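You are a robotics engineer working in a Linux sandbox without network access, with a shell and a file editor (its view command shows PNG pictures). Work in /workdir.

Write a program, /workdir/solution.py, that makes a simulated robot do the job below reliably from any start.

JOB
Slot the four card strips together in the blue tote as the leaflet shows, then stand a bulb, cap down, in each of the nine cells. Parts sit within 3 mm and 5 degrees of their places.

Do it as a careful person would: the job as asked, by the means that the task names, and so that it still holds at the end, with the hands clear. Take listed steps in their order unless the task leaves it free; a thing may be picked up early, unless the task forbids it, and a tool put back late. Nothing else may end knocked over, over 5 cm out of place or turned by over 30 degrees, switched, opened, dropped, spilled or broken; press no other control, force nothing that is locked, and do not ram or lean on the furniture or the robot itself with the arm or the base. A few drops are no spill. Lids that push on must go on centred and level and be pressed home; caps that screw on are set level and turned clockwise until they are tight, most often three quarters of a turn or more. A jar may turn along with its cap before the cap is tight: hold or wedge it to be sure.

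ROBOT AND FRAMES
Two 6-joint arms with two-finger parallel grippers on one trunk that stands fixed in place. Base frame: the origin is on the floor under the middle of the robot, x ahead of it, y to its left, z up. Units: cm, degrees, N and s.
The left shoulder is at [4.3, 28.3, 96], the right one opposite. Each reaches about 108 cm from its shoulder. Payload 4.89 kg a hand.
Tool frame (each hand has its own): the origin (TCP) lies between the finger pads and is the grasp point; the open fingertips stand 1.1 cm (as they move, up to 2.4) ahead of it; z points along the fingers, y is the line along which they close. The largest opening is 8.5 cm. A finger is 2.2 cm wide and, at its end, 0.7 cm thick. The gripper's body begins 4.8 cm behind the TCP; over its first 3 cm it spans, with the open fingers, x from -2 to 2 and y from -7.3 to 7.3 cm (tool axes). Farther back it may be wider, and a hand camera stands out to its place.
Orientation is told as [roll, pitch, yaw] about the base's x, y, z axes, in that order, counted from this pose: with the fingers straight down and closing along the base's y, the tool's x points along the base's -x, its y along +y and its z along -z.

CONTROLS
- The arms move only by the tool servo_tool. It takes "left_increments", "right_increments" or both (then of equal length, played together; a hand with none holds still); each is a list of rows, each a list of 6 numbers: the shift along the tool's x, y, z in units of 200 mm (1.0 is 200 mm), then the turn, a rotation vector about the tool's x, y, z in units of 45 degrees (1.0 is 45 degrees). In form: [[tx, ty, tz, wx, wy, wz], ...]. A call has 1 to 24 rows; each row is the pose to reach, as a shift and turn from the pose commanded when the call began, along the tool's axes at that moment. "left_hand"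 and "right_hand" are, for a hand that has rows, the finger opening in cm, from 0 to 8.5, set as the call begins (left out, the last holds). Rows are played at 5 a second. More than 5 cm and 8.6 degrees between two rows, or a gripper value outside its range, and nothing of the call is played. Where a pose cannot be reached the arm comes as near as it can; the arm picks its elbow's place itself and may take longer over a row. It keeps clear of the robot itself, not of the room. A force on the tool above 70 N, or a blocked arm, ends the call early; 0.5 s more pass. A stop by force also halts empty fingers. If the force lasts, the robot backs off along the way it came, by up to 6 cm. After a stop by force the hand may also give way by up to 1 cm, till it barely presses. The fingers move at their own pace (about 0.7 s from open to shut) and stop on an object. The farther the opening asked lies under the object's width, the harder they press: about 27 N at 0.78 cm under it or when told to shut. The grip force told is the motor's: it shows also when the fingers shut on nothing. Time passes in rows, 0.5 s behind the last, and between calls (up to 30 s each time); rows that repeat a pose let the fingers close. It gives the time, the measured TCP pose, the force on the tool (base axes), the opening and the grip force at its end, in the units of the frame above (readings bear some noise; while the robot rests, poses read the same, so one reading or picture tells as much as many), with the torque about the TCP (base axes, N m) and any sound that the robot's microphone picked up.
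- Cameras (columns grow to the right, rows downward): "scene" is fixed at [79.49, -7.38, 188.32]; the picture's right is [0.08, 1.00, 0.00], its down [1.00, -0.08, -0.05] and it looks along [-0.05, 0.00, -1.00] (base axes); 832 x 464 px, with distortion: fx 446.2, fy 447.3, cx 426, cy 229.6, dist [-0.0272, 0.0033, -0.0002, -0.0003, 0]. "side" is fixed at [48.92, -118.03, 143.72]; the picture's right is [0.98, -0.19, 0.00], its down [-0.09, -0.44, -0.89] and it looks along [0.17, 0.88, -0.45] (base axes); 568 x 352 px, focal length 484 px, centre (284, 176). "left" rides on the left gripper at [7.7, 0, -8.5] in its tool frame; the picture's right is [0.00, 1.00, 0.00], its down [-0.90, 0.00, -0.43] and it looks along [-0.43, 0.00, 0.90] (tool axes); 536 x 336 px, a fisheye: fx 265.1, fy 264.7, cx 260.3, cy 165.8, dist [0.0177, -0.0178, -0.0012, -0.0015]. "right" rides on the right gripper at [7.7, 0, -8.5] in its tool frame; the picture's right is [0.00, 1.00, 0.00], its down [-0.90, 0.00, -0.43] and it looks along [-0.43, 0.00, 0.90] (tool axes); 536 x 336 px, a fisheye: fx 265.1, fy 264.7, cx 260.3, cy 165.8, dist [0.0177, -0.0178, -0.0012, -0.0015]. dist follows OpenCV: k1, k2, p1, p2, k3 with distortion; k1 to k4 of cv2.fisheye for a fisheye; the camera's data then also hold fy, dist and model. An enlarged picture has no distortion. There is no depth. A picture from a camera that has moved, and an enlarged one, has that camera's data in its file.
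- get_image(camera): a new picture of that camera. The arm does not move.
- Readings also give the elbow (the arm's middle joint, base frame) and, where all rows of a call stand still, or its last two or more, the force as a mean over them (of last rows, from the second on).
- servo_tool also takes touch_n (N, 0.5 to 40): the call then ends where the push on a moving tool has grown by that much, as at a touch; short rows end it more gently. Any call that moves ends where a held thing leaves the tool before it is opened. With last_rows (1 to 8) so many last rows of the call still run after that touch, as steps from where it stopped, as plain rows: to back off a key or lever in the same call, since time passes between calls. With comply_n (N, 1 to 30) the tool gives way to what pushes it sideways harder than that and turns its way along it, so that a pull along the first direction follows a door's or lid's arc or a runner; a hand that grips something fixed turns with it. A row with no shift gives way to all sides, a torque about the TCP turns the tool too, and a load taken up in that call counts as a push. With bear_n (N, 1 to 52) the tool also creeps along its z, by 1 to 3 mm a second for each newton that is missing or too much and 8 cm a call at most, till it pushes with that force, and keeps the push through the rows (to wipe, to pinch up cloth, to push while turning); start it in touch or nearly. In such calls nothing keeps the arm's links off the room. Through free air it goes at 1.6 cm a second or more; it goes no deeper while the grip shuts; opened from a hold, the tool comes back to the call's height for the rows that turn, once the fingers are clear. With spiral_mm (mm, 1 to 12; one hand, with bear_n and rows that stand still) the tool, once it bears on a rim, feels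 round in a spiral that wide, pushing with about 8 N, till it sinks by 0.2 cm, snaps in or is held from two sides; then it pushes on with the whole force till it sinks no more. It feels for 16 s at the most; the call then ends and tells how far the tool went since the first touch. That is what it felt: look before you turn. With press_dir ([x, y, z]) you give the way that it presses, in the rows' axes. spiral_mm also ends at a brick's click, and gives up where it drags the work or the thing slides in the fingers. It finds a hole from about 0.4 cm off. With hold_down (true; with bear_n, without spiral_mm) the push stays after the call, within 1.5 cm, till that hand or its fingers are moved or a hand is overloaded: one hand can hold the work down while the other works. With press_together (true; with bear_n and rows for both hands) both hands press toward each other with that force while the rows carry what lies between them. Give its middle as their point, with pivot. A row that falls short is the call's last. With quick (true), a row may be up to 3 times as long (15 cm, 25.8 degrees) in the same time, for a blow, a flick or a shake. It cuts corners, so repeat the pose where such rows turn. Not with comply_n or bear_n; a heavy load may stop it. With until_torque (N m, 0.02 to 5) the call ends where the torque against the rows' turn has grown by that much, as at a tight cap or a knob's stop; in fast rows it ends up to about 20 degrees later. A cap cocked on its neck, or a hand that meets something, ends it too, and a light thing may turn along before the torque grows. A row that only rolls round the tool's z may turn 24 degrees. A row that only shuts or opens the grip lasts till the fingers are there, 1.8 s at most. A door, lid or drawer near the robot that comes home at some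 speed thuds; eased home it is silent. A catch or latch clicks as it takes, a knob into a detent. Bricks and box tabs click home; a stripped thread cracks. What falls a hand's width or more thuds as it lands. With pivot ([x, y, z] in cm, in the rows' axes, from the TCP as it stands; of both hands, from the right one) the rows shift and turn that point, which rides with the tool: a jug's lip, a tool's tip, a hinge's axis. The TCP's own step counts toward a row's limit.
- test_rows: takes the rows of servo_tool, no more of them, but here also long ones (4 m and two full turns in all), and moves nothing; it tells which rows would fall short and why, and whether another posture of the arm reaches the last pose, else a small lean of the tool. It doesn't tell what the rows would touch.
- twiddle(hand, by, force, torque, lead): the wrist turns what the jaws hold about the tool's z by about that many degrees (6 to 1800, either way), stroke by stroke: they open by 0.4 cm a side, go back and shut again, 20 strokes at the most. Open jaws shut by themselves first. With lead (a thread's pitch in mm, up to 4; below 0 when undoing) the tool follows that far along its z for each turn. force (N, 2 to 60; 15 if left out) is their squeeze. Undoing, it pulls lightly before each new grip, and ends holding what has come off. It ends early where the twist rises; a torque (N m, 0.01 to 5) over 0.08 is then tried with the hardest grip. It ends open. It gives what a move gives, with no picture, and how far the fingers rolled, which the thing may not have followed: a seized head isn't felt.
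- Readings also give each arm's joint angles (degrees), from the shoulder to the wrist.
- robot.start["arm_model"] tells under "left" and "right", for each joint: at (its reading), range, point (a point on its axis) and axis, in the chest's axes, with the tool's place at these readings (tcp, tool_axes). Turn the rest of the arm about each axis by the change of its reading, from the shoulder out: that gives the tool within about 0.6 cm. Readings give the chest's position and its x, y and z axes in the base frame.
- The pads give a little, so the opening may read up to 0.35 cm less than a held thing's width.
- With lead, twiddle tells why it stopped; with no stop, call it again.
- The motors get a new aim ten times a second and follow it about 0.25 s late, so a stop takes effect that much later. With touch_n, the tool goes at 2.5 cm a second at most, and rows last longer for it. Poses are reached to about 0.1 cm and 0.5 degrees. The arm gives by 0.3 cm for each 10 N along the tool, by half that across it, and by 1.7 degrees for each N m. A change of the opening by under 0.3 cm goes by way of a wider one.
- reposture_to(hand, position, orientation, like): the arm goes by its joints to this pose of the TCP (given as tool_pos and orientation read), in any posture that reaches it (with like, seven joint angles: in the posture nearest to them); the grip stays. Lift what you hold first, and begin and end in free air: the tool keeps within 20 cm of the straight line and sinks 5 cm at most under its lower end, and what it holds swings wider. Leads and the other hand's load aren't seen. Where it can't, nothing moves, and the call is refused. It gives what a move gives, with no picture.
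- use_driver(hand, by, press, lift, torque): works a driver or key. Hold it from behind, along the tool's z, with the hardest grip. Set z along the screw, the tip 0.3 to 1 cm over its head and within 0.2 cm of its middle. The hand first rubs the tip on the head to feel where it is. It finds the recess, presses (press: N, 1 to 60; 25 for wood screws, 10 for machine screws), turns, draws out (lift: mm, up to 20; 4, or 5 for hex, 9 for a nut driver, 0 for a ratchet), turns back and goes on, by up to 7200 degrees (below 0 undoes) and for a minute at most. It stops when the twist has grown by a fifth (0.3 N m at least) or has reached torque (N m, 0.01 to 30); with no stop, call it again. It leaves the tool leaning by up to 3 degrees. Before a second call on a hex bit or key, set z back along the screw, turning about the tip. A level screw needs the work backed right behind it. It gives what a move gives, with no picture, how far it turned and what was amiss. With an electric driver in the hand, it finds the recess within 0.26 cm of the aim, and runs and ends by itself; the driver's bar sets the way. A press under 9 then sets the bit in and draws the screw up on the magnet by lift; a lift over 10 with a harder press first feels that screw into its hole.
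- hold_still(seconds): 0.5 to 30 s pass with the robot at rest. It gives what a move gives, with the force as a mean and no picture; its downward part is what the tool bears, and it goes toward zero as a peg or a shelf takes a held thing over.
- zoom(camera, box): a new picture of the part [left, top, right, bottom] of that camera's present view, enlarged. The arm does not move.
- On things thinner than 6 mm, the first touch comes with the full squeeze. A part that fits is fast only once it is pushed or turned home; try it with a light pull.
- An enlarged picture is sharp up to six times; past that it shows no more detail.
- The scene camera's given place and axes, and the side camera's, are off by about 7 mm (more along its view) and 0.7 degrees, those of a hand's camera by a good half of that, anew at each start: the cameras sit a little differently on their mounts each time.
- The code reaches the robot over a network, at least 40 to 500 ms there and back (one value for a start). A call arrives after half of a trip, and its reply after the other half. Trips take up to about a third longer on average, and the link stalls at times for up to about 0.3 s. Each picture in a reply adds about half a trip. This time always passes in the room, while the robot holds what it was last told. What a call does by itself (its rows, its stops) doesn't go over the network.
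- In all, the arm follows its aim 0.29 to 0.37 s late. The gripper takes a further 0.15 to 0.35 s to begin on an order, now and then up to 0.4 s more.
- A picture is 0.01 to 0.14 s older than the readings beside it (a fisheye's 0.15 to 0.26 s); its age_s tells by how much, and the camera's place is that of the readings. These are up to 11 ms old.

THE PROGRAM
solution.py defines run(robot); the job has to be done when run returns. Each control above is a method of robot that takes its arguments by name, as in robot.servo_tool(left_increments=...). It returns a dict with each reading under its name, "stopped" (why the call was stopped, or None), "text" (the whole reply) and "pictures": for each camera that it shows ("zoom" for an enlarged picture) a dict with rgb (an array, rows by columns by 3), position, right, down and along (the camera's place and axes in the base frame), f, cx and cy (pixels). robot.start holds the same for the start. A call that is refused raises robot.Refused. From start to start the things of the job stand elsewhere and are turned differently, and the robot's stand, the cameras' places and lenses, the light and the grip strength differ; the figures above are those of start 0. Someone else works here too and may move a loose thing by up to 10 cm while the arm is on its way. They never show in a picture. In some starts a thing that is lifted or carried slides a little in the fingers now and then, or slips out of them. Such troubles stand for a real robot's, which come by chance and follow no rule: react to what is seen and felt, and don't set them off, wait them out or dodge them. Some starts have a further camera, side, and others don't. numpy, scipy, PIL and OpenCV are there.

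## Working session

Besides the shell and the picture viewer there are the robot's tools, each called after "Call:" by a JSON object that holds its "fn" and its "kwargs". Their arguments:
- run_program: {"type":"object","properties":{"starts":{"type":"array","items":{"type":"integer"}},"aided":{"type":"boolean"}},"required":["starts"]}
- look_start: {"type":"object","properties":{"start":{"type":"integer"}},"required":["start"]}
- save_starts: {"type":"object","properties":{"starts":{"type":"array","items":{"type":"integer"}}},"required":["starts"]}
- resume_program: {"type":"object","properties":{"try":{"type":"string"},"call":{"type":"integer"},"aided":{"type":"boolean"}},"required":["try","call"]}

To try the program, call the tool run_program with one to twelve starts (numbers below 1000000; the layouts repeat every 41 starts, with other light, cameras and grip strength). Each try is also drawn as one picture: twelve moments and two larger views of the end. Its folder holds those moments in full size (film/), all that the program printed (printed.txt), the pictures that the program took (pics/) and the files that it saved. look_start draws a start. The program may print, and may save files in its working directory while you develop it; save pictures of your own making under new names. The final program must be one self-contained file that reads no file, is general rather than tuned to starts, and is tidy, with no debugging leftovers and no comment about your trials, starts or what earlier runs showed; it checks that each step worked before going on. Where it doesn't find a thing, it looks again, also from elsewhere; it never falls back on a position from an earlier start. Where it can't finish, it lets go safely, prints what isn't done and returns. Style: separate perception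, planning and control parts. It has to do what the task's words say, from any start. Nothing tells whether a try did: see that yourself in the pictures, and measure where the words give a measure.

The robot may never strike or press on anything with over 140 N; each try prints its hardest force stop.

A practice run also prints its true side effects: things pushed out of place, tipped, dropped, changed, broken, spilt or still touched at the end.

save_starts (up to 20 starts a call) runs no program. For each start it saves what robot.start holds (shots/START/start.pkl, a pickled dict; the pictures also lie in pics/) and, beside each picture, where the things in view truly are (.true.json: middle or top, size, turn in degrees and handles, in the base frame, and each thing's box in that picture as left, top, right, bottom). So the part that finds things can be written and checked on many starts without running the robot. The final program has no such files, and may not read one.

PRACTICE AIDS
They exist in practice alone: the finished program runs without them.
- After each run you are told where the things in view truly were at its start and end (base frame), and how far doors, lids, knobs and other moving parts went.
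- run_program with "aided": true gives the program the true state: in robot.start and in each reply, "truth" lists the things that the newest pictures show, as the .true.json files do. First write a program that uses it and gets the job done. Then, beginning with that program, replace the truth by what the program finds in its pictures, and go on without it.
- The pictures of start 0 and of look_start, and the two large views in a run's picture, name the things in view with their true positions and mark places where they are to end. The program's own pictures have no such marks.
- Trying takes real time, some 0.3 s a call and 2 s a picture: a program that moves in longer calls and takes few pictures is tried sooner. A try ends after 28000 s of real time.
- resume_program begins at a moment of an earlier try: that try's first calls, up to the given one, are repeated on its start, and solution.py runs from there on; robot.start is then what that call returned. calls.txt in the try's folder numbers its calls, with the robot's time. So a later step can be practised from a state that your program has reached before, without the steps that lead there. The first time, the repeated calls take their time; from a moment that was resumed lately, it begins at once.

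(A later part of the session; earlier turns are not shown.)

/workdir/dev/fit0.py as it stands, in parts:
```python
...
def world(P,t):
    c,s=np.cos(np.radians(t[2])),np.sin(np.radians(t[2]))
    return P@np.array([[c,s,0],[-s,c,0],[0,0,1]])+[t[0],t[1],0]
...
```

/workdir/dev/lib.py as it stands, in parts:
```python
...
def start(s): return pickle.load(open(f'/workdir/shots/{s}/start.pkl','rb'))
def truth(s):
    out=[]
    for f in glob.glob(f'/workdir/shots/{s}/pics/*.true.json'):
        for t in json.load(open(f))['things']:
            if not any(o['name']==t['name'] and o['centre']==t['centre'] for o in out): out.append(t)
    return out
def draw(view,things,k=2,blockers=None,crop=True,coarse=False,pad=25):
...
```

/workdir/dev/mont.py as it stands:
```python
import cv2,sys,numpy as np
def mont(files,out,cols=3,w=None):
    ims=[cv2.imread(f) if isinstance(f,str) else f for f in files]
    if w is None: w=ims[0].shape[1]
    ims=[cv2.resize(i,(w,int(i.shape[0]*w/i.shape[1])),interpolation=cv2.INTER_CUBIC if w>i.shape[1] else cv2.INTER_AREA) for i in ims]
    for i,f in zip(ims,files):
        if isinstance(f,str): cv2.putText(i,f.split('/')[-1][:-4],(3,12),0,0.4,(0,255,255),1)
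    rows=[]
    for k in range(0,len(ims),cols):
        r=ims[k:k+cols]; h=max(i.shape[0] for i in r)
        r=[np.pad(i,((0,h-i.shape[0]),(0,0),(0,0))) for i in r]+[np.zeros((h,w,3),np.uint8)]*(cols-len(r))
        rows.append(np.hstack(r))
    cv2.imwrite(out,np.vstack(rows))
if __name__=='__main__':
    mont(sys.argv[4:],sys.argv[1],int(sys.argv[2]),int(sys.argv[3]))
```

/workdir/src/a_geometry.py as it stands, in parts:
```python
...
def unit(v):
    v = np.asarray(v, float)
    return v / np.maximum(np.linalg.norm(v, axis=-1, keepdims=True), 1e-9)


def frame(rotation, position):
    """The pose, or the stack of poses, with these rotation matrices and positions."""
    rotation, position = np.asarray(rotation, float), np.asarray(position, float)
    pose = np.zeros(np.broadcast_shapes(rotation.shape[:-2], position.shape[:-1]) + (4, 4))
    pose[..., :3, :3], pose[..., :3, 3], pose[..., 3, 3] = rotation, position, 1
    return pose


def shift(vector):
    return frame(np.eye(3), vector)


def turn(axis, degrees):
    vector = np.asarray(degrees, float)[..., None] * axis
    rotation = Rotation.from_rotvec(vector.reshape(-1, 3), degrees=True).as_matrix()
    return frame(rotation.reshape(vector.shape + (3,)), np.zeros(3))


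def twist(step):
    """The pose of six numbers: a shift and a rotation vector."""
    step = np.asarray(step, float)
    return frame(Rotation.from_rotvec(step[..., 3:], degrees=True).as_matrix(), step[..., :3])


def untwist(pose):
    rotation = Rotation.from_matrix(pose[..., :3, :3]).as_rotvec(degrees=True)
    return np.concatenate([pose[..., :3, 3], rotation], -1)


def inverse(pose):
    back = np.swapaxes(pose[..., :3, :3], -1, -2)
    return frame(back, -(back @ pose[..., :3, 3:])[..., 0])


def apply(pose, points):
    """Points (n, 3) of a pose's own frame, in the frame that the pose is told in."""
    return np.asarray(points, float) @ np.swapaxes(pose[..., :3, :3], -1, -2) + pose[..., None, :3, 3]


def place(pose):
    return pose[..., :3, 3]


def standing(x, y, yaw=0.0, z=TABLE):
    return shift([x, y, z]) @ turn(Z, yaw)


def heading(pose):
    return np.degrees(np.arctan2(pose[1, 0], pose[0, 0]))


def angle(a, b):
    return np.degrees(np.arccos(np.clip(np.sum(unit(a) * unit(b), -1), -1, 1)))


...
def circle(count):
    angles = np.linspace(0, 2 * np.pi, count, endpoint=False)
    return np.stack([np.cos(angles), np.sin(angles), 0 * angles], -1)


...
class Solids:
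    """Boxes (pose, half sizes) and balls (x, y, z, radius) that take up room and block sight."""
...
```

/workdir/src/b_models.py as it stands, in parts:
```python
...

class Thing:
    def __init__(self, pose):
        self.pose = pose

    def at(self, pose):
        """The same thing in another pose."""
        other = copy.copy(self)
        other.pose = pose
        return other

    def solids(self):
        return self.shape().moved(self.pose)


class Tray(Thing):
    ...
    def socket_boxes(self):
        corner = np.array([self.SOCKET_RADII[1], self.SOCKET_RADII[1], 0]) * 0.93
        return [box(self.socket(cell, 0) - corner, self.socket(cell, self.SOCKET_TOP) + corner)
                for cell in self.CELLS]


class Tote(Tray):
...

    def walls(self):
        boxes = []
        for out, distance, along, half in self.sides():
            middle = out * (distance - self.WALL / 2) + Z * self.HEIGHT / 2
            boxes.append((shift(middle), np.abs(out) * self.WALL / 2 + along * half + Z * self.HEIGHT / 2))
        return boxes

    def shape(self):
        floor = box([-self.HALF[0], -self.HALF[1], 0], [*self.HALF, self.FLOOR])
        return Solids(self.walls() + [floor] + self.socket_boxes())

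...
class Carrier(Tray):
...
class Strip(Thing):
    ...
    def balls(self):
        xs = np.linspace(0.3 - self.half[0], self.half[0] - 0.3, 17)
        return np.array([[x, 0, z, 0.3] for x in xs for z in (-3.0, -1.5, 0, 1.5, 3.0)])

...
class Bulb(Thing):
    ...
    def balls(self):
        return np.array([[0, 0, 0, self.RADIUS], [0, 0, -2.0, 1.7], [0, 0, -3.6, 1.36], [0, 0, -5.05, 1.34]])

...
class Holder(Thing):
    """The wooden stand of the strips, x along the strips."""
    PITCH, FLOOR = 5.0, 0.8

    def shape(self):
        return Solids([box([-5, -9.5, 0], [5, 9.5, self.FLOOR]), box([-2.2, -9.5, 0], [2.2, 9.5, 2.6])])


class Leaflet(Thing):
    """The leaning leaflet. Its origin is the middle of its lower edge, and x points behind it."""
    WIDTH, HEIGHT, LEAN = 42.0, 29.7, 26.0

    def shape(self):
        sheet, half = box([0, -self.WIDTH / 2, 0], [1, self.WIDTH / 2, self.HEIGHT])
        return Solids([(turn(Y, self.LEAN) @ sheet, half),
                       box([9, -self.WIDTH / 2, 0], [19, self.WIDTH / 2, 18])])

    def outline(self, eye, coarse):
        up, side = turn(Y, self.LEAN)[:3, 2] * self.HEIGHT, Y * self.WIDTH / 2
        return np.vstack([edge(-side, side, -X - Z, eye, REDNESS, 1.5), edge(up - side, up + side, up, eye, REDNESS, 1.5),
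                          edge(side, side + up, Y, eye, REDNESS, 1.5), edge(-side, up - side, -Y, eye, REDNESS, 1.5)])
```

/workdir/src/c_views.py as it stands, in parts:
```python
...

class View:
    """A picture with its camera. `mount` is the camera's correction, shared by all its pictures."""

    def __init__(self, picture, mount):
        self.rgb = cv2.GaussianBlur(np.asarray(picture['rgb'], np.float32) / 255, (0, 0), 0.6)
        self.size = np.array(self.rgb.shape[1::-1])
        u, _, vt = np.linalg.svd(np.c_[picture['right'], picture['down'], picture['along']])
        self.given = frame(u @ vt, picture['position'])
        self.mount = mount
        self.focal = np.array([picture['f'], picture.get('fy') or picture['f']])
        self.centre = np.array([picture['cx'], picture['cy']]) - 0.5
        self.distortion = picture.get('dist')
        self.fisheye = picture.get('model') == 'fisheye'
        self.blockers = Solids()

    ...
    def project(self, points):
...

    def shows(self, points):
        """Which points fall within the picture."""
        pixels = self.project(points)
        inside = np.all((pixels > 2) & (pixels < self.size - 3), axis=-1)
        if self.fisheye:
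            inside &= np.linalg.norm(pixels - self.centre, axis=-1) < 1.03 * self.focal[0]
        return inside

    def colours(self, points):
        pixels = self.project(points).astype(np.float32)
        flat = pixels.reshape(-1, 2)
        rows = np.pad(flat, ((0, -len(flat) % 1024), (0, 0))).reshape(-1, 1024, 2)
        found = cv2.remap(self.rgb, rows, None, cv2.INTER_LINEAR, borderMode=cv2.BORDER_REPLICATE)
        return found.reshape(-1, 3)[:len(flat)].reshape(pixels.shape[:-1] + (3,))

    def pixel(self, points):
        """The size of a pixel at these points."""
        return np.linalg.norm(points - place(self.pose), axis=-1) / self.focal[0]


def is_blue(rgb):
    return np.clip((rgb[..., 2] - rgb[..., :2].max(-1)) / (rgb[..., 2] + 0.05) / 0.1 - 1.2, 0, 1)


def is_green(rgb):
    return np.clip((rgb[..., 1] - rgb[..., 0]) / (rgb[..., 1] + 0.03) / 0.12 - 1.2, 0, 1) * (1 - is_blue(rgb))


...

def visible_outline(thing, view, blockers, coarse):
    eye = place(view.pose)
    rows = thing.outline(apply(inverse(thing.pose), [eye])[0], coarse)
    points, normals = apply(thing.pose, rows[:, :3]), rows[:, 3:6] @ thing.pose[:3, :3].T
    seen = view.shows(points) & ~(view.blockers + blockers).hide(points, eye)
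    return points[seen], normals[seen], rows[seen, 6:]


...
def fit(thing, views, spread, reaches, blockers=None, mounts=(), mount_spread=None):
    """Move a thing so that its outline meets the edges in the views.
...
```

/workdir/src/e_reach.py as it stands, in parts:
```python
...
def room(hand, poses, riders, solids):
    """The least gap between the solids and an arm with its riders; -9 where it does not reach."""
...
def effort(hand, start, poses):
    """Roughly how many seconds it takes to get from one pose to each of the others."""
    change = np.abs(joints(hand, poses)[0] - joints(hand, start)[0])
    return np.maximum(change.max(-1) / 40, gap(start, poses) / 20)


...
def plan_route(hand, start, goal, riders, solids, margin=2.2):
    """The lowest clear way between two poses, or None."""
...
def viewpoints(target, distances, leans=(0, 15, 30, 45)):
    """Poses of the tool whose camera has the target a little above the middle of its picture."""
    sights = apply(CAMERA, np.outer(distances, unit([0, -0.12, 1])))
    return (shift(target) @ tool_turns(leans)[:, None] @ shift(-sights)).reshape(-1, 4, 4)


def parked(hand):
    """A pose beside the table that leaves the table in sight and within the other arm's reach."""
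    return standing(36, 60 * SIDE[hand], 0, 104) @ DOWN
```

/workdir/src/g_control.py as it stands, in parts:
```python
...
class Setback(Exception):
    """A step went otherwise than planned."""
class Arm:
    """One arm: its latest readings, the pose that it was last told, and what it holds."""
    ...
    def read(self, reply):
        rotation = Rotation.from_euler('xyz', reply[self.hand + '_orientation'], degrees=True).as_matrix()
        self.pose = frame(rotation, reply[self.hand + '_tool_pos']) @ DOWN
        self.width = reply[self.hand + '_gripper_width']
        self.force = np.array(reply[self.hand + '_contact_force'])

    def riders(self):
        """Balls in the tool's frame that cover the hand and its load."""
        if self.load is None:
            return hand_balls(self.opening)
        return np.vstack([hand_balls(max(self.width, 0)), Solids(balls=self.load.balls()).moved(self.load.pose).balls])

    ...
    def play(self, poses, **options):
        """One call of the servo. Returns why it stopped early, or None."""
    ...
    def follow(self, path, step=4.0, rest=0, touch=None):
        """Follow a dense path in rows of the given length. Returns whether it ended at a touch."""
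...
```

View /workdir/view/m.png

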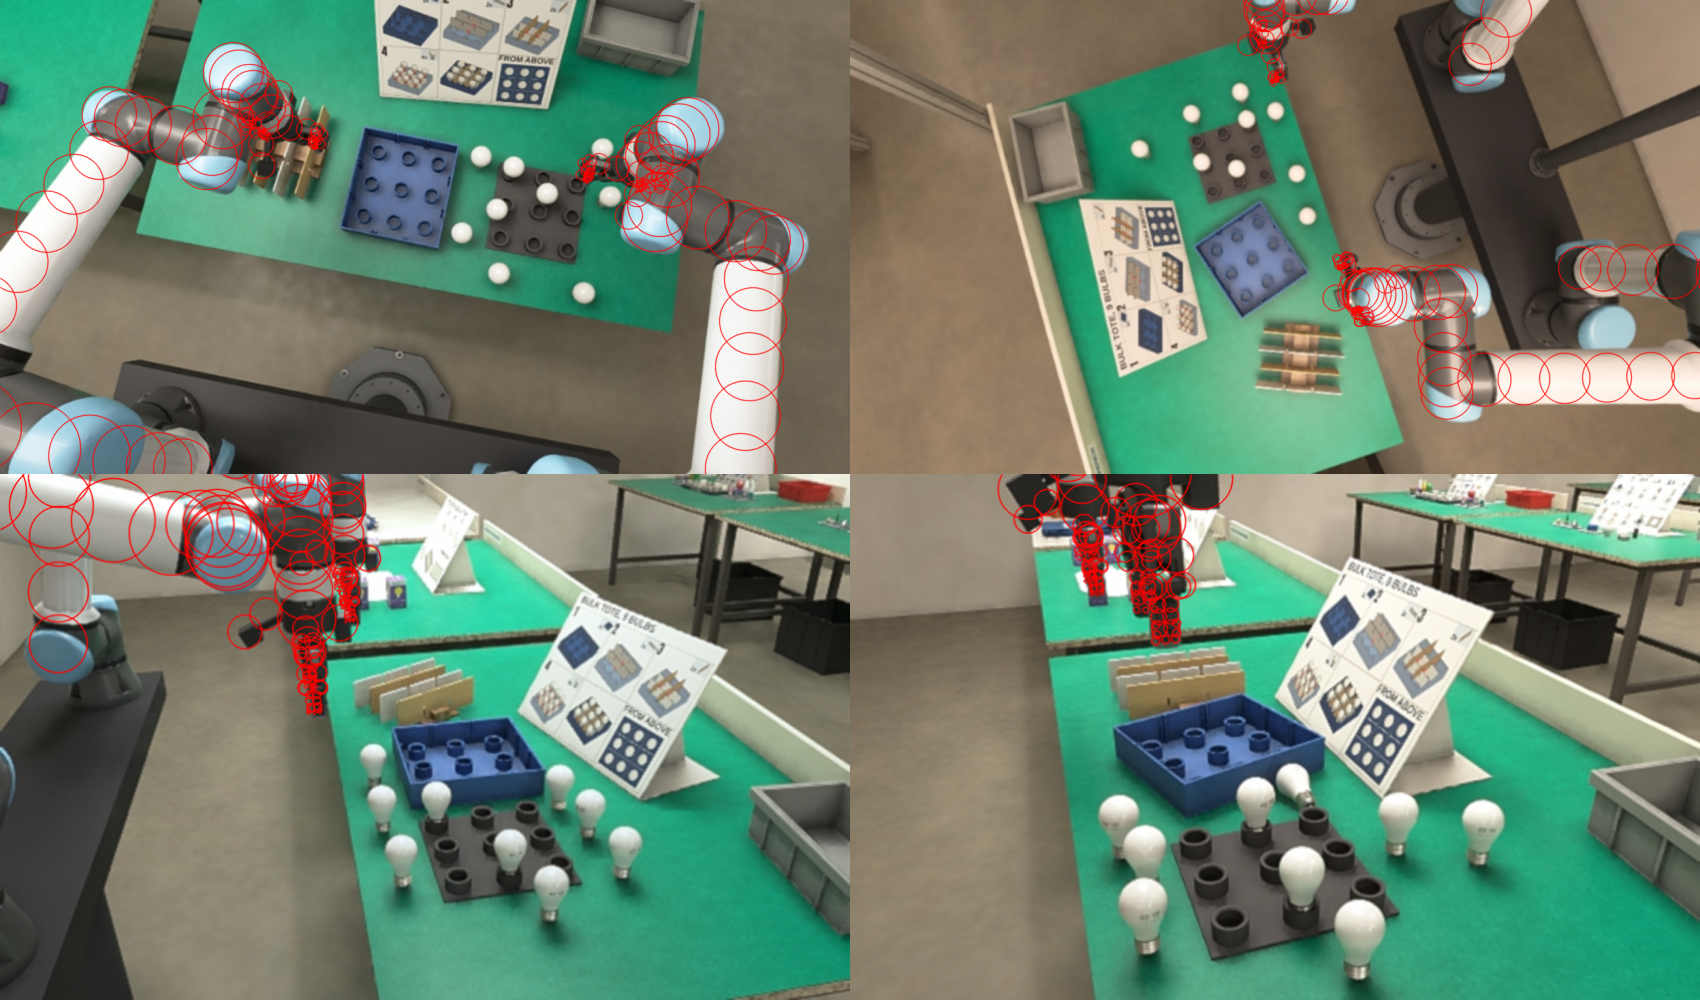

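```bash
cd /workdir && cat >> dev/lib.py <<'EOF'
import os
if os.path.exists('/workdir/view/m.png'): os.remove('/workdir/view/m.png')
def named(T,n): return [t for t in T if n in t['name']]
EOF
python3 - <<'EOF'
exec(open('/workdir/dev/lib.py').read())
rows=[]
for s in range(41):
    st=start(s); T=truth(s)
    if not named(T,'carrier') or not named(T,'holder'): print(s,[t['name'] for t in T if 'bulb c' in t['name'] or 'holder' in t['name']],len(T),end='; '); continue
    v=View(st['pictures']['scene'],np.zeros(6)); r=[]
    g=np.median(v.rgb[is_green(v.rgb)>.9],0)
    ca=named(T,'carrier')[0]; P=standing(*ca['centre'][:2],ca['yaw'])
    cc=np.median(v.colours(apply(P,[[x,y,.6] for x in (-4,4) for y in (-8,-4,0,4,8)])),0)
    b=np.median(v.colours(np.array([np.add(t['centre'],[0,0,2]) for t in T if 'pearl' in t['name']])),0)
    rows.append(np.r_[g,cc/g[1],b/g[1]])
rows=np.array(rows); print('\n',rows.min(0),'\n',np.median(rows,0),'\n',rows.max(0))
ims=[]
for n in ('pre','strips','obs0','own0','bown0','bpre0'):
    p=pickle.load(open(f'/workdir/runs/006_start0/{n}.pkl','rb'))[0]; ims.append(np.ascontiguousarray(p['rgb'][...,::-1]))
mont(ims,'/workdir/view/m.png',3,536)
EOF
```

```text
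2 ['bulb carrier'] 15; 18 ['bulb carrier'] 15; 21 [] 14; 24 ['bulb carrier'] 15; 31 ['bulb carrier'] 15; 38 ['bulb carrier'] 15; 
 [0.14 0.52 0.39 0.36 0.32 0.3  0.32 0.67 0.49] 
 [0.19 0.62 0.48 0.54 0.51 0.47 1.49 1.46 1.41] 
 [0.38 0.99 0.78 0.6  0.56 0.55 1.65 1.62 1.6 ]
```

View /workdir/view/m.png

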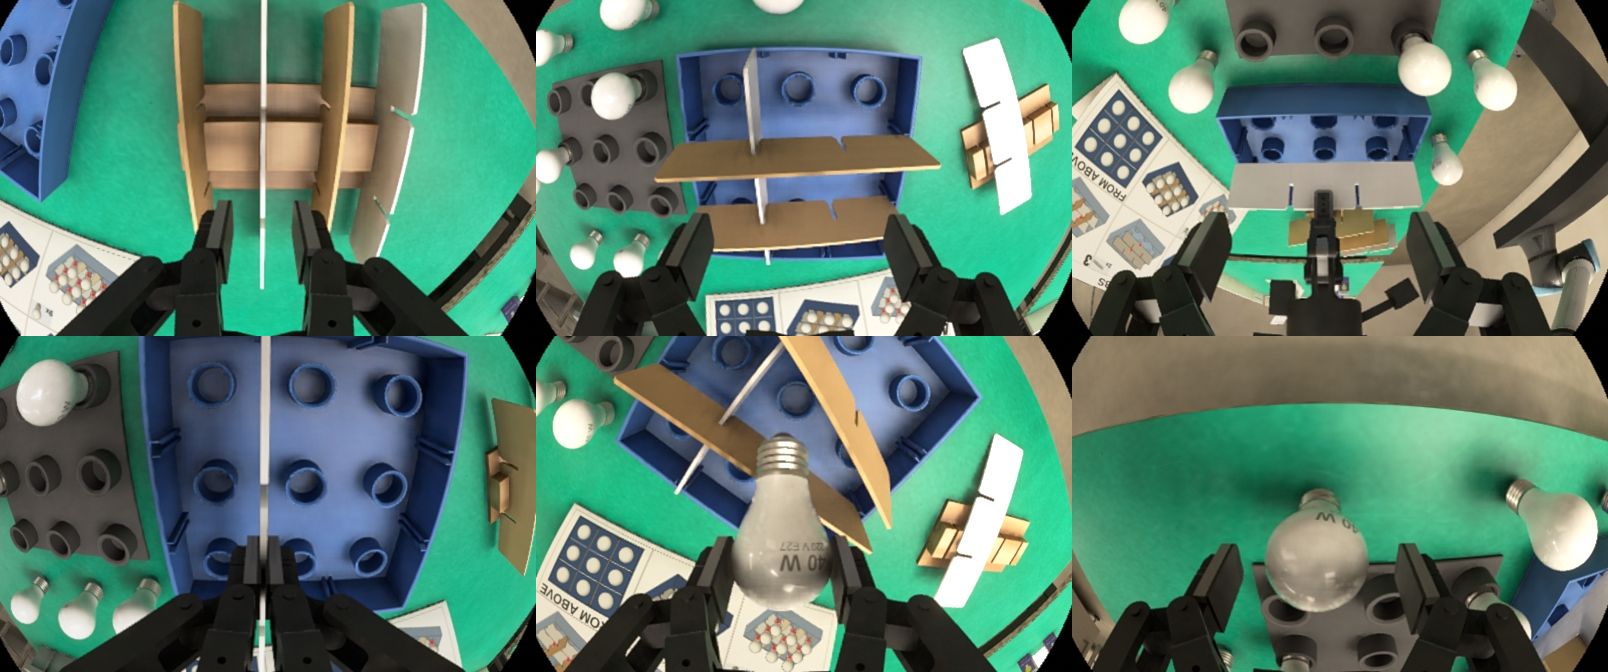

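```bash
cd /workdir && python3 - <<'EOF'
p='/workdir/src/b_models.py'; s=open(p).read()
s=s.replace('''class Thing:
    def __init__(self, pose):''','''def rectangle(half_x, half_y, z=0.0, count=6):
    """Points on the border of a level rectangle."""
    along, ones = np.linspace(-1, 1, count + 2)[1:-1], np.ones(count)
    border = np.vstack([np.c_[along, ones], np.c_[along, -ones], np.c_[ones, along], np.c_[-ones, along]])
    return np.c_[border * [half_x, half_y], np.full(len(border), z)]


def is_blue(rgb):
    return np.clip((rgb[..., 2] - rgb[..., :2].max(-1)) / (rgb[..., 2] + 0.05) / 0.1 - 1.2, 0, 1)


def is_green(rgb):
    return np.clip((rgb[..., 1] - rgb[..., 0]) / (rgb[..., 1] + 0.03) / 0.12 - 1.2, 0, 1) * (1 - is_blue(rgb))


def is_plain(rgb):
    """Neither the table's green nor the tote's blue."""
    return 1 - is_green(rgb) - is_blue(rgb)


def is_dark(rgb):
    return is_plain(rgb) * np.clip((0.5 - rgb[..., 0]) / 0.1, 0, 1)


def is_light(rgb):
    return is_plain(rgb) - is_dark(rgb)


def warmth(rgb):
    return (rgb[..., 0] - rgb[..., 2]) / (rgb[..., 0] + 0.03)


def is_brown(rgb):
    return np.clip((warmth(rgb) - 0.2) / 0.12, 0, 1) * np.clip(rgb[..., 0] / 0.1 - 2, 0, 1)


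def is_white(rgb):
    return is_light(rgb) * (1 - is_brown(rgb))


class Thing:
    def __init__(self, pose):''')
s=s.replace('''    def walls(self):
        boxes = []''','''    def pattern(self):
        inside = np.vstack([rectangle(10.4, 9.5, 4), rectangle(5, 5, 2, 2)])
        return [(inside, is_blue, 1), (rectangle(14.9, 14, 4), is_blue, -1)]

    def walls(self):
        boxes = []''')
s=s.replace('''    def shape(self):
        return Solids([box([-self.HALF[0], -self.HALF[1], 0], [*self.HALF, self.FLOOR])] + self.socket_boxes())
''','''    def pattern(self):
        inside = np.vstack([rectangle(9.6, 9.6), rectangle(4, 4, 0, 3)])
        return [(inside, is_dark, 1), (rectangle(12.2, 12.2), is_dark, -0.5), (rectangle(12.2, 12.2), is_green, 0.5),
                (np.zeros((1, 3)), np.ones_like, -0.5)]

    def shape(self):
        return Solids([box([-self.HALF[0], -self.HALF[1], 0], [*self.HALF, self.FLOOR])] + self.socket_boxes())
''').replace(''', (rectangle(12.2, 12.2), is_dark, -0.5), (rectangle(12.2, 12.2), is_green, 0.5),
                (np.zeros((1, 3)), np.ones_like, -0.5)]''',''', (rectangle(12.2, 12.2), is_plain, -1)]''')
s=s.replace('''    WIDTH, HEIGHT, LEAN = 42.0, 29.7, 26.0
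''','''    WIDTH, HEIGHT, LEAN = 42.0, 29.7, 26.0

    def pattern(self):
        sheet = turn(Y, self.LEAN - 90) @ shift(X * self.HEIGHT / 2)
        inside, outside = (rectangle(self.HEIGHT / 2 + step, self.WIDTH / 2 + step, count=8) for step in (-1.2, 2))
        return [(apply(sheet, inside), is_light, 1), (apply(sheet, outside), is_light, -1)]
''')
s=s.replace('''    PITCH, FLOOR = 5.0, 0.8
''','''    PITCH, FLOOR = 5.0, 0.8

    def pattern(self):
        inside = np.vstack([rectangle(4, 8.5, 1), rectangle(1, 5, 2, 3)])
        outside = np.vstack([rectangle(15, 13, 3)])
        return [(inside, is_brown, 1), (outside, is_brown, -1)]
''')
open(p,'w').write(s)
p='/workdir/src/c_views.py'; s=open(p).read()
s=s[:s.index('def is_blue(rgb):')]+s[s.index('def visible_outline'):]
old=s[s.index("    def shows(self, points):"):s.index("    def pixel(self")]
new='''    def within(self, pixels):
        inside = np.all((pixels > 2) & (pixels < self.size - 3), axis=-1)
        if self.fisheye:
            inside &= np.linalg.norm(pixels - self.centre, axis=-1) < 1.03 * self.focal[0]
        return inside

    def shows(self, points):
        """Which points fall within the picture."""
        return self.within(self.project(points))

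    def colours(self, points):
        return sample(self.rgb, self.project(points))

    def likeness(self, measure, points):
        """A measure of colour at these points; nan outside the picture."""
        if measure not in self.measures:
            self.measures[measure] = measure(self.rgb).astype(np.float32)
        pixels = self.project(points)
        return np.where(self.within(pixels), sample(self.measures[measure], pixels), np.nan)

'''
s=s.replace(old,new)
s=s.replace('''class View:
''','''def sample(image, pixels):
    flat = pixels.reshape(-1, 2).astype(np.float32)
    rows = np.pad(flat, ((0, -len(flat) % 1024), (0, 0))).reshape(-1, 1024, 2)
    found = cv2.remap(image, rows, None, cv2.INTER_LINEAR, borderMode=cv2.BORDER_REPLICATE)
    return found.reshape((-1,) + image.shape[2:])[:len(flat)].reshape(pixels.shape[:-1] + image.shape[2:])


class View:
''')
s=s.replace('''        self.size = np.array''','''        table = self.rgb[::4, ::4, 1][is_green(self.rgb[::4, ::4]) > 0.9]
        if len(table) > 100:
            self.rgb *= 0.62 / np.median(table)
        self.measures = {}
        self.size = np.array''')
open(p,'w').write(s)
EOF
cat > src/d_finding.py <<'EOF'
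# ======================================================================================
# Perception: finding things
# ======================================================================================

WORKSPACE = np.array([[44, -68], [122, 68]])


def table_grid(step, z, low=WORKSPACE[0], high=WORKSPACE[1]):
    xs, ys = np.meshgrid(np.arange(low[0], high[0], step), np.arange(low[1], high[1], step))
    return np.c_[xs.ravel(), ys.ravel(), np.full(xs.size, z)]


def match(thing, poses, views):
    """How well the thing's pattern of colours meets the views in each of the poses; 1 at best."""
    score = np.zeros(len(poses))
    for points, measure, weight in thing.pattern():
        found = np.hstack([view.likeness(measure, apply(poses, points)) for view in views])
        seen = np.sum(~np.isnan(found), axis=1)
        unseen = np.maximum(0.6 * len(points) - seen, 0)
        score += weight * (np.nansum(found, axis=1) + 0.5 * unseen) / (seen + unseen)
    return score


def best_apart(poses, scores, count, distance, turned=360.0):
    """The indices of the best poses that differ from each other."""
    chosen, left = [], np.argsort(-scores)
    while len(left) and len(chosen) < count:
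        chosen.append(left[0])
        one, rest = poses[left[0]], poses[left]
        alike = np.minimum(*(np.abs(rest[:, :3, k] @ one[:3, k]) for k in (0, 1))) > np.cos(np.radians(min(turned, 180)))
        left = left[(gap(rest, one) > distance) | ~alike]
    return chosen


def climb(score, pose, spread, rounds=6, tries=60):
    """Improve a pose by trying ever smaller steps at random."""
    chance = np.random.default_rng(0)
    for scale in 0.7 ** np.arange(rounds):
        poses = pose @ twist(np.vstack([np.zeros(6), chance.normal(size=(tries, 6)) * spread * scale]))
        scores = score(poses)
        pose = poses[np.argmax(scores)]
    return pose, scores.max()


def flat(distance, degrees):
    """The spread of a thing that stands flat on the table."""
    return np.array([distance, distance, 0, 0, 0, degrees])


def find_standing(thing, views, yaws):
    """Search the table for a thing. Returns it in its best pose, and how well that matches."""
    points, measure, _ = thing.pattern()[0]
    spots = table_grid(2.0, TABLE)
    probes = spots[:, None] + points[::3] * [0.5, 0.5, 1]
    promise = sum(np.nan_to_num(view.likeness(measure, probes)).mean(1) for view in views)
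    spots = spots[promise >= 0.4 * promise.max()]
    poses = (shift(spots)[:, None] @ turn(Z, np.array(yaws))).reshape(-1, 4, 4)
    best = best_apart(poses, match(thing, poses, views), 4, 6.0, 25.0)
    pose, score = max((climb(lambda tried: match(thing, tried, views), poses[k], flat(1.2, 6)) for k in best),
                      key=lambda found: found[1])
    return thing.at(pose), score


def find_tote(views):
    """The tote is nearly square, so its outline has to tell which side is the longer one."""
    rough, score = find_standing(Tote(None), views, range(-45, 45, 10))
    totes = [rough.at(rough.pose @ turn(Z, yaw)) for yaw in (0, 90)]
    supports = [fit(tote, views, flat(2, 5), (2, 1, 0.5, 0.4)) for tote in totes]
    return totes[np.argmax(supports)], score, supports


EOF
cat > dev/t_scene.py <<'EOF'
exec(open('/workdir/dev/lib.py').read())
ims=[]
def err(t,T,name,sym,off=0):
    c=named(T,name)
    if not c: return np.full(3,np.nan)
    c=c[0]; return np.r_[place(t.pose)[:2]-c['centre'][:2],(heading(t.pose)-c['yaw']+off+sym/2)%sym-sym/2]
for s in range(int(sys.argv[1]),int(sys.argv[2])):
    st=start(s); T=truth(s); v=View(st['pictures']['scene'],np.zeros(6)); t0=time.time()
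    tote,a,sup=find_tote([v]); ca,b=find_standing(Carrier(None),[v],range(-45,45,10)); ho,c=find_standing(Holder(None),[v],range(-90,90,15)); le,d=find_standing(Leaflet(None),[v],range(-60,61,10))
    e=[err(tote,T,'tote',180),err(ca,T,'carrier',90),err(ho,T,'holder',180,90)]
    print(s,*[np.round(x,1) for x in e],np.array([a,b,c,d]),np.array(sup),np.round(np.r_[place(le.pose)[:2],heading(le.pose)]),round(time.time()-t0,1))
    ims.append(draw(v,[tote,ca,le],1,crop=False,coarse=True))
mont(ims[:12],'/workdir/view/m.png',3,550)
EOF
python3 dev/t_scene.py 0 41
```

```text
0 [ 0.2 -0.5 -0.6] [-0.2 -0.7 -2.7] [ 0.4 -0.9 -5.1] [0.98 0.92 0.91 0.94] [0.9  0.35] [103.   4.  14.] 1.1
1 [-0.1  0.2 -0.3] [-0.3  0.2  4.1] [ 0.4  0.3 -1.3] [0.98 1.   0.99 0.9 ] [0.96 0.36] [101.  10. -13.] 1.2
2 [-2.3  0.9  0.1] [-2.5  1.7 -0.5] [nan nan nan] [1.   0.9  0.66 0.95] [0.93 0.37] [101.  18. -15.] 1.2
3 [-0.9 -1.5  0. ] [-0.7 -2.2 -1. ] [-1.  -1.7 -5.4] [0.76 0.97 0.97 1.  ] [0.34 0.95] [105.  -8.  18.] 1.1
4 [ -0.7   0.8 -89.2] [-0.9  0.2 -4.2] [-1.9  0.2  2.2] [0.95 0.85 0.82 0.92] [0.25 0.44] [99.  4.  3.] 1.3
5 [-0.2 -1.2 -0.6] [-1.1 -2.1 -1.2] [ -0.   -1.  -10.4] [0.77 0.87 1.   1.  ] [0.25 0.95] [94. -6.  7.] 1.0
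6 [ 2.  -2.4 -0.2] [ 2.9 -2.4 -1.2] [ 2.  -3.2 -4.5] [0.99 0.93 0.96 1.  ] [0.92 0.38] [105.  -5.  10.] 1.1
7 [0.4 0.9 0.2] [ 0.7 -0.2 -0.5] [0.7 2.1 3.6] [0.96 0.89 0.75 1.  ] [0.87 0.27] [98. 14.  2.] 1.5
8 [-1.   1.1  0.2] [-1.5  1.6 -2.2] [-0.4  2.  -3.2] [0.94 0.96 0.93 0.74] [0.4  0.94] [83. -1. -0.] 1.1
9 [-0.3 -0.7 -0. ] [ 0.1  0.3 -1.3] [-3.5 -1.2  6.9] [0.97 0.89 0.67 1.  ] [0.85 0.34] [91. -8.  5.] 1.1
10 [ 0.  -2.   0.6] [ 0.3 -1.8 -4.4] [ -0.2  -2.8 -12. ] [0.98 0.92 0.9  1.  ] [0.96 0.38] [101.   8.   2.] 1.0
11 [-0.3  1.3  0.4] [-0.6  0.8  1.8] [ 35.1 -96.9  86.9] [0.9  0.91 0.78 0.72] [0.43 0.95] [100.  -0.  -5.] 1.2
12 [-1.1  0.1 -0.1] [-0.5 -0.9 -0.5] [-1.1 -0.2  8.6] [0.74 0.84 0.99 0.97] [0.32 0.81] [99. -3. -3.] 1.2
13 [-0.6  0.  -0.4] [-1.3  0.3 -4.3] [ 1.2  0.  24.7] [0.76 0.97 0.77 0.9 ] [0.72 0.35] [ 95.  12. -10.] 1.0
14 [-0.4 -0.8 -0.6] [-0.6 -1.5 -5.8] [ -3.2   1.2 -16.6] [1.   0.89 0.34 0.91] [0.83 0.39] [86. 18. -6.] 1.1
15 [ 0.1  0.7 -0.1] [ 0.9  1.3 -2. ] [ 0.4  1.2 -1.8] [0.58 0.83 0.81 1.  ] [0.44 0.7 ] [89. 10. -3.] 1.1
16 [-1.8  0.   1.6] [-1.2  0.1  7.8] [-2.  -0.6 -0. ] [1.   0.9  0.74 1.  ] [0.32 0.93] [91.  5.  9.] 1.1
17 [ 1.  -0.3 -0.3] [ 1.7  0.2 -2.3] [ 0.4 -0.5  6.6] [0.99 0.88 0.86 1.  ] [0.98 0.4 ] [97. 15. -1.] 1.3
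18 [-0.4 -1.5  0.1] [ 25.1  99.7 -32.4] [nan nan nan] [0.95 0.47 0.85 0.99] [0.39 0.91] [95. -5.  5.] 1.2
19 [-0.2 -1.9  0.2] [-1.1 -2.1 -4.9] [-0.1 -2.1  6.7] [0.97 0.98 0.98 0.76] [0.43 0.83] [91.  5.  1.] 1.1
20 [ 1.8  0.7 -0.6] [ 2.3  1.5 -0.2] [  2.1  -0.4 -12.2] [1.   0.89 0.68 1.  ] [0.47 0.92] [101.   4.   5.] 1.0
21 [ 1.  -0.2 -0.2] [nan nan nan] [nan nan nan] [0.98 0.94 0.96 0.95] [0.83 0.3 ] [108.   8.  -1.] 1.1
22 [-2.1  0.7 -1.5] [-3.  -0.3 -6.7] [-1.3  0.3  6.5] [1.   0.88 0.96 0.77] [0.79 0.39] [97. 19.  6.] 1.2
23 [-0.5  0.5  1.1] [0.2 0.3 2. ] [ 0.9 -0.3 -6.8] [0.64 0.78 0.81 1.  ] [0.3 0.7] [97.  6. -0.] 1.4
24 [0.9 0.1 0.2] [ 1.5 -0.3 -2.5] [nan nan nan] [0.93 0.89 0.92 1.  ] [0.47 0.93] [111.   7.  -3.] 1.3
25 [-1.5  0.6 -0.4] [-2.6  1.  -0.9] [-1.2  0.7  5.4] [0.87 0.96 0.93 0.75] [0.26 0.89] [ 88.  13. -15.] 1.1
26 [ 0.1 -1.4  0.3] [ 0.4 -1.6 -4.5] [ 0.1 -1.5  0.7] [0.94 0.97 0.96 1.  ] [0.4  0.94] [102.  11.   1.] 1.3
27 [-0.5 -0.1 -0.1] [-0.5 -0.1 -4.7] [-0.9  0.1 -5.7] [0.81 0.9  0.99 0.95] [0.92 0.38] [103.   6.  19.] 1.4
28 [1.1 0.2 0.2] [ 1.3  0.3 -5.2] [ 1.2 -1.9 -0.7] [0.98 0.9  0.55 1.  ] [0.32 0.88] [94.  8.  4.] 1.2
29 [ 1.8  1.2 -0.4] [ 2.4  0.1 -0.7] [ 2.2  1.  -2. ] [1.   0.64 0.86 1.  ] [0.26 0.92] [108.  12.  -1.] 1.3
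30 [-0.5  0.1  1.1] [-0.7  0.3 -5.3] [-1.2 -0.3  0.7] [0.94 0.83 0.88 0.89] [0.93 0.34] [96. 14. -5.] 1.1
31 [ 0.5 -1.6  0. ] [ 1.2 -1.3  2.2] [nan nan nan] [0.99 0.94 0.87 0.92] [0.5  0.96] [105. -10.   4.] 1.2
32 [ 0.9  0.2 -0. ] [ 1.  -0.1  6.4] [ 0.5 -0.2 -6.7] [0.92 0.94 0.96 0.98] [0.81 0.28] [97. -9.  5.] 1.0
33 [ 0.7  0.5 -0. ] [ 1.2  0.4 -8.8] [-3.1  5.8 15.4] [1.   0.85 0.37 0.98] [0.28 0.89] [103.  11.  -4.] 1.0
34 [-1.6  0.7  0.5] [-1.5  0.2  2.8] [-2.  -0.  -2.1] [0.99 1.   0.84 1.  ] [0.94 0.4 ] [103. -10.   8.] 0.9
35 [-0.3 -0.1 69.3] [-0.1 -0.1  0.1] [ -2.    0.7 -23.6] [0.47 0.97 0.74 0.79] [0.16 0.13] [100.   7.  -8.] 1.0
36 [-2.3  0.4  0.2] [-1.9  2.4  6.8] [-4.1 -0.6 39.5] [0.99 0.67 0.78 0.92] [0.29 0.98] [90. -5. 10.] 1.1
37 [ 0.7 -0.2  0.4] [-30.2 -15.4 -24.9] [  0.5  -0.6 -12. ] [1.   0.37 0.83 1.  ] [0.35 0.9 ] [94. 15. -8.] 1.1
38 [-2.  -0.4 -0.1] [-1.5 -1.1  0.3] [nan nan nan] [1.   0.94 0.97 0.83] [0.41 0.86] [99.  6. -6.] 1.1
39 [-2.9  0.9  1.1] [-2.8  1.1 -3. ] [-8.4 -5.5 79.3] [0.99 0.89 0.47 1.  ] [0.29 0.87] [95.  9.  2.] 1.1
40 [-0.1 -0.4 -0.5] [-0.9  0.1  1.2] [  1.1  -0.  -16.3] [0.91 0.9  0.8  0.95] [0.32 0.94] [97.  3.  6.] 1.1
```

```bash
cd /workdir && cat >> src/g_control.py <<'EOF'
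class Rig:
    """Both arms and all cameras, moving among the things of a world."""

    def __init__(self, robot, world):
        self.robot, self.world = robot, world
        self.arms = {hand: Arm(robot, hand) for hand in HANDS}
        self.mounts = {camera: np.zeros(6) for camera in robot.start['pictures']}

    def other(self, arm):
        return self.arms['right' if arm.hand == 'left' else 'left']

    def view(self, picture, camera):
        view = View(picture, self.mounts[camera])
        view.blockers = self.arms['left'].solids() + self.arms['right'].solids()
        return view

    def look(self, camera):
        return self.view(self.robot.get_image(camera=camera)['pictures'][camera], camera)

    def zoom(self, camera, view, points, border=8):
        """An enlarged picture of the part of a view that holds these points."""
        pixels = view.project(points)
        corners = np.clip([pixels.min(0) - border, pixels.max(0) + border], 0, view.size - 1)
        reply = self.robot.zoom(camera=camera, box=corners.astype(int).ravel().tolist())
        return self.view(reply['pictures']['zoom'], camera)

    def obstacles(self, arm, without=()):
        other = self.other(arm).solids()
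        other.balls[:, 3] += 1.0
        return self.world.solids(without) + other

    def route(self, arm, goal):
        return plan_route(arm.hand, arm.aim, goal, arm.riders(), self.obstacles(arm))

    def travel(self, arm, goal, rest=0, step=4.0):
        """Go to a pose by a clear way. The other arm makes room where it has to."""
        route, other = self.route(arm, goal), self.other(arm)
        if route is None and other.load is None and gap(other.aim, parked(other.hand)) > 1:
            self.park(other)
            route = self.route(arm, goal)
        if route is None:
            raise Setback(f'no clear way for the {arm.hand} arm')
        arm.follow(route, step, rest)

    def park(self, arm):
        if gap(arm.aim, parked(arm.hand)) > 1:
            route = self.route(arm, parked(arm.hand))
            if route is None:
                raise Setback(f'no clear way to park the {arm.hand} arm')
            arm.follow(route, 4.8)

    def look_from(self, arm, poses, merits):
        """Take a picture from the pose with the most merit that the arm gets to readily."""
        merits = merits - 0.1 * effort(arm.hand, arm.aim, poses)
        merits[room(arm.hand, poses, arm.riders(), self.obstacles(arm)) < 2.5] = -np.inf
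        for k in np.argsort(-merits)[:12]:
            route = self.route(arm, poses[k]) if np.isfinite(merits[k]) else None
            if route is not None:
                arm.follow(route, rest=3)
                return self.look(arm.hand)
        return None

    def look_around(self, arm, target, distance, count, steep=50):
        """Pictures of a place from several sides, with the camera turned differently in each."""
        poses = viewpoints(target, [distance])
        eyes = poses @ CAMERA
        sights = unit(place(eyes) - target)
        base = -np.maximum(angle(sights, Z) - (90 - steep), 0) / 10
        views = []
        for _ in range(count):
            news = [np.minimum(angle(eyes[:, :3, 0], view.pose[:3, 0]) / 80, 1)
                    + np.minimum(angle(sights, place(view.pose) - target) / 45, 1) for view in views]
            view = self.look_from(arm, poses, base + np.min(news, axis=0) if views else base)
            views += [view] if view else []
        return views


EOF
cat > src/f_plans.py <<'EOF'
# ======================================================================================
# Planning: the world, and how to take things and put them
# ======================================================================================

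class World:
    """What is known of the things on the table."""

    def __init__(self):
        self.tote = self.carrier = self.holder = self.leaflet = None
        self.strips, self.bulbs = [], []
        self.grooves, self.cells = {}, {}
        self.surveyed = False

    def things(self):
        things = [self.tote, self.carrier, self.holder, self.leaflet, *self.strips, *self.bulbs,
                  *self.grooves.values(), *self.cells.values()]
        return [thing for thing in things if thing is not None]

    def solids(self, without=()):
        """The table and its things. Until all are found, a layer as high as any of them covers it."""
        solids = Solids([box([42, -150, 60], [200, 150, TABLE if self.surveyed else TABLE + 10])])
        return sum((thing.solids() for thing in self.things() if thing not in without), solids)


EOF
cat > dev/rec.py <<'EOF'


# ---- development recorder ----
import pickle as _pk, time as _time, traceback as _tb
class Rec:
    def __init__(s, robot):
        s.r = robot; s.start = robot.start; s.Refused = robot.Refused; s.log = [('start', {}, dict(robot.start), '')]; s.tag = ''; s.truth = robot.start.get('truth'); s.last = robot.start
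    def __getattr__(s, name):
        def call(**k):
            r = getattr(s.r, name)(**k); s.log.append((name, k, dict(r), s.tag)); s.last = r
            if r.get('truth'): s.truth = r['truth']
            return r
        return call
    def save(s): _pk.dump(s.log, open('calls.pkl', 'wb'))
np.set_printoptions(precision=2, suppress=True, linewidth=160)
EOF
cat > dev/collect.py <<'EOF'
def run(robot):
    rec=Rec(robot)
    try: collect(rec)
    except Exception: _tb.print_exc()
    rec.save()
def collect(rec):
    w=World(); rig=Rig(rec,w); L,R=rig.arms['left'],rig.arms['right']
    rig.park(L); rig.park(R)
    rec.tag='scene'; v=rig.look('scene'); T=rec.truth
    w.tote=find_tote([v])[0]; w.leaflet=find_standing(Leaflet(None),[v],range(-60,61,10))[0]
    ho=find_standing(Holder(None),[v],range(-90,90,15))[0]
    B=np.array([t['centre'] for t in T if 'pearl' in t['name']])
    rec.tag='scene_holder'; rig.zoom('scene',v,place(ho.pose)+circle(8)*18+Z*4)
    rec.tag='scene_bulbs'; rig.zoom('scene',v,np.vstack([B,place(w.tote.pose)+circle(8)*16]),25)
    rec.tag='tote'; rig.look_around(L,place(w.tote.pose)+Z*3,30,3)
    rec.tag='holder'; rig.look_around(L,place(ho.pose)+Z*5,28,2,55); rig.park(L)
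    rec.tag='tote'; rig.look_around(R,place(w.tote.pose)+Z*3,30,3)
    rec.tag='bulbs'; rig.look_around(R,(B.min(0)+B.max(0))/2,48,2,55)
    bs=sorted([t for t in T if 'pearl' in t['name']],key=lambda t:-t['tilt']+.01*t['centre'][0])
    for t in bs[:2]:
        rec.tag='bulb'; rig.look_around(R,np.array(t['centre']),22,2,45)
    if abs(place(w.tote.pose)[0]-78.7)<1 and abs(heading(w.tote.pose))<2:
        rec.tag='dead'; P=standing(70,-10,20,100)@DOWN; rig.travel(R,P,3); f=open('dead.txt','w')
        for k in (0,2,5,3):
            for d in (.03,.06,.09,.12,.2,.3,.6,1.2):
                P=P@twist(np.eye(6)[k]*d*(4 if k>2 else 1)); R.play(P[None]); e=untwist(inverse(P)@R.pose); R.play(np.stack([P]*3)); print(k,d,e,untwist(inverse(P)@R.pose),file=f)
        f.close()
    print('t',rec.last.get('t'))
EOF
cat > build.sh <<'EOF'
#!/bin/bash
cd /workdir; cat src/*.py "$@" > solution.py; python3 -c "compile(open('solution.py').read(),'s','exec')" && wc -l solution.py
EOF
chmod +x build.sh; ./build.sh dev/rec.py dev/collect.py
cat > dev/fake.py <<'EOF'
"""A kinematic stand-in for the robot, to catch plain errors before a real try."""
class Fake:
    Refused=Exception
    def __init__(s,n):
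        s.start=start(n); s.start['truth']=truth(n); s.state=dict(s.start); s.t=0
        s.P={h:frame(Rotation.from_euler('xyz',s.start[h+'_orientation'],degrees=True).as_matrix(),s.start[h+'_tool_pos'])@DOWN for h in HANDS}
    def servo_tool(s,**k):
        for h in HANDS:
            if h+'_increments' in k:
                rows=np.array(k[h+'_increments'])*Arm.ROW_UNITS; T=np.concatenate([[np.eye(4)],twist(rows)]); d=untwist(inverse(T[:-1])@T[1:])
                assert len(rows)<=24 and np.linalg.norm(d[:,:3],axis=1).max()<=5 and np.linalg.norm(d[:,3:],axis=1).max()<=8.6,d
                s.P[h]=s.P[h]@T[-1]; s.t+=len(rows)*.2+.8
                s.state[h+'_tool_pos']=place(s.P[h]); s.state[h+'_orientation']=Rotation.from_matrix((s.P[h]@DOWN)[:3,:3]).as_euler('xyz',degrees=True)
        s.state['stopped']=None; s.state['t']=s.t
        return dict(s.state)
    def get_image(s,camera):
        p=dict(s.start['pictures'][camera])
        if camera in HANDS:
            C=s.P[camera]@CAMERA; p.update(position=place(C),right=C[:3,0],down=C[:3,1],along=C[:3,2]); print(camera,place(C),C[:3,2],C[:3,0],round(s.t,1))
        return dict(s.state,pictures={camera:p})
    def zoom(s,camera,box): return dict(s.state,pictures={'zoom':s.start['pictures'][camera]})
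EOF
cd /tmp && python3 - <<'EOF'
exec(open('/workdir/dev/lib.py').read())
for f in ('rec','collect','fake'): exec(open(f'/workdir/dev/{f}.py').read())
t=time.time(); run(Fake(0)); print(time.time()-t)
EOF
```

```text
1082 solution.py
left [ 68.58  16.23 100.49] [ 0.23 -0.57 -0.79] [ 0.28 -0.74  0.61] 10.8
left [ 77.74 -17.95 100.49] [-0.08  0.61 -0.79] [ 0.13 -0.78 -0.61] 14.4
left [ 66.64  -3.87 104.01] [ 0.46  0.04 -0.89] [0.81 0.4  0.43] 19.0
left [ 70.94  18.88 103.25] [ 0.22  0.37 -0.9 ] [0.87 0.35 0.35] 21.8
left [ 78.84  39.29 105.86] [-0.   -0.25 -0.97] [-0.06  0.97 -0.25] 25.4
right [ 77.74 -17.95 100.49] [-0.08  0.61 -0.79] [ 0.13 -0.78 -0.61] 35.4
right [ 71.21   4.32 105.77] [ 0.25 -0.   -0.97] [-0.97 -0.06 -0.25] 39.8
right [ 63.32  -9.63 100.49] [ 0.57  0.23 -0.79] [0.74 0.28 0.61] 46.4
right [ 54.97  -6.16 118.08] [ 0.45 -0.43 -0.78] [0.87 0.   0.5 ] 49.0
right [ 81.2  -42.13 121.92] [-0.19  0.42 -0.89] [ 0.06 -0.9  -0.43] 53.0
right [ 66.88 -14.47  99.44] [-0.34 -0.16 -0.93] [ 0.85 -0.47 -0.22] 56.2
right [50.03 -9.7  96.7 ] [ 0.56 -0.32 -0.76] [0.5  0.87 0.  ] 60.2
right [52.2  -1.75 98.53] [ 0.49 -0.01 -0.87] [0.48 0.84 0.26] 62.2
right [69.2   2.81 98.53] [-0.42 -0.26 -0.87] [ 0.84 -0.48 -0.26] 66.2
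t 148.2000000000002
2.105924129486084
```

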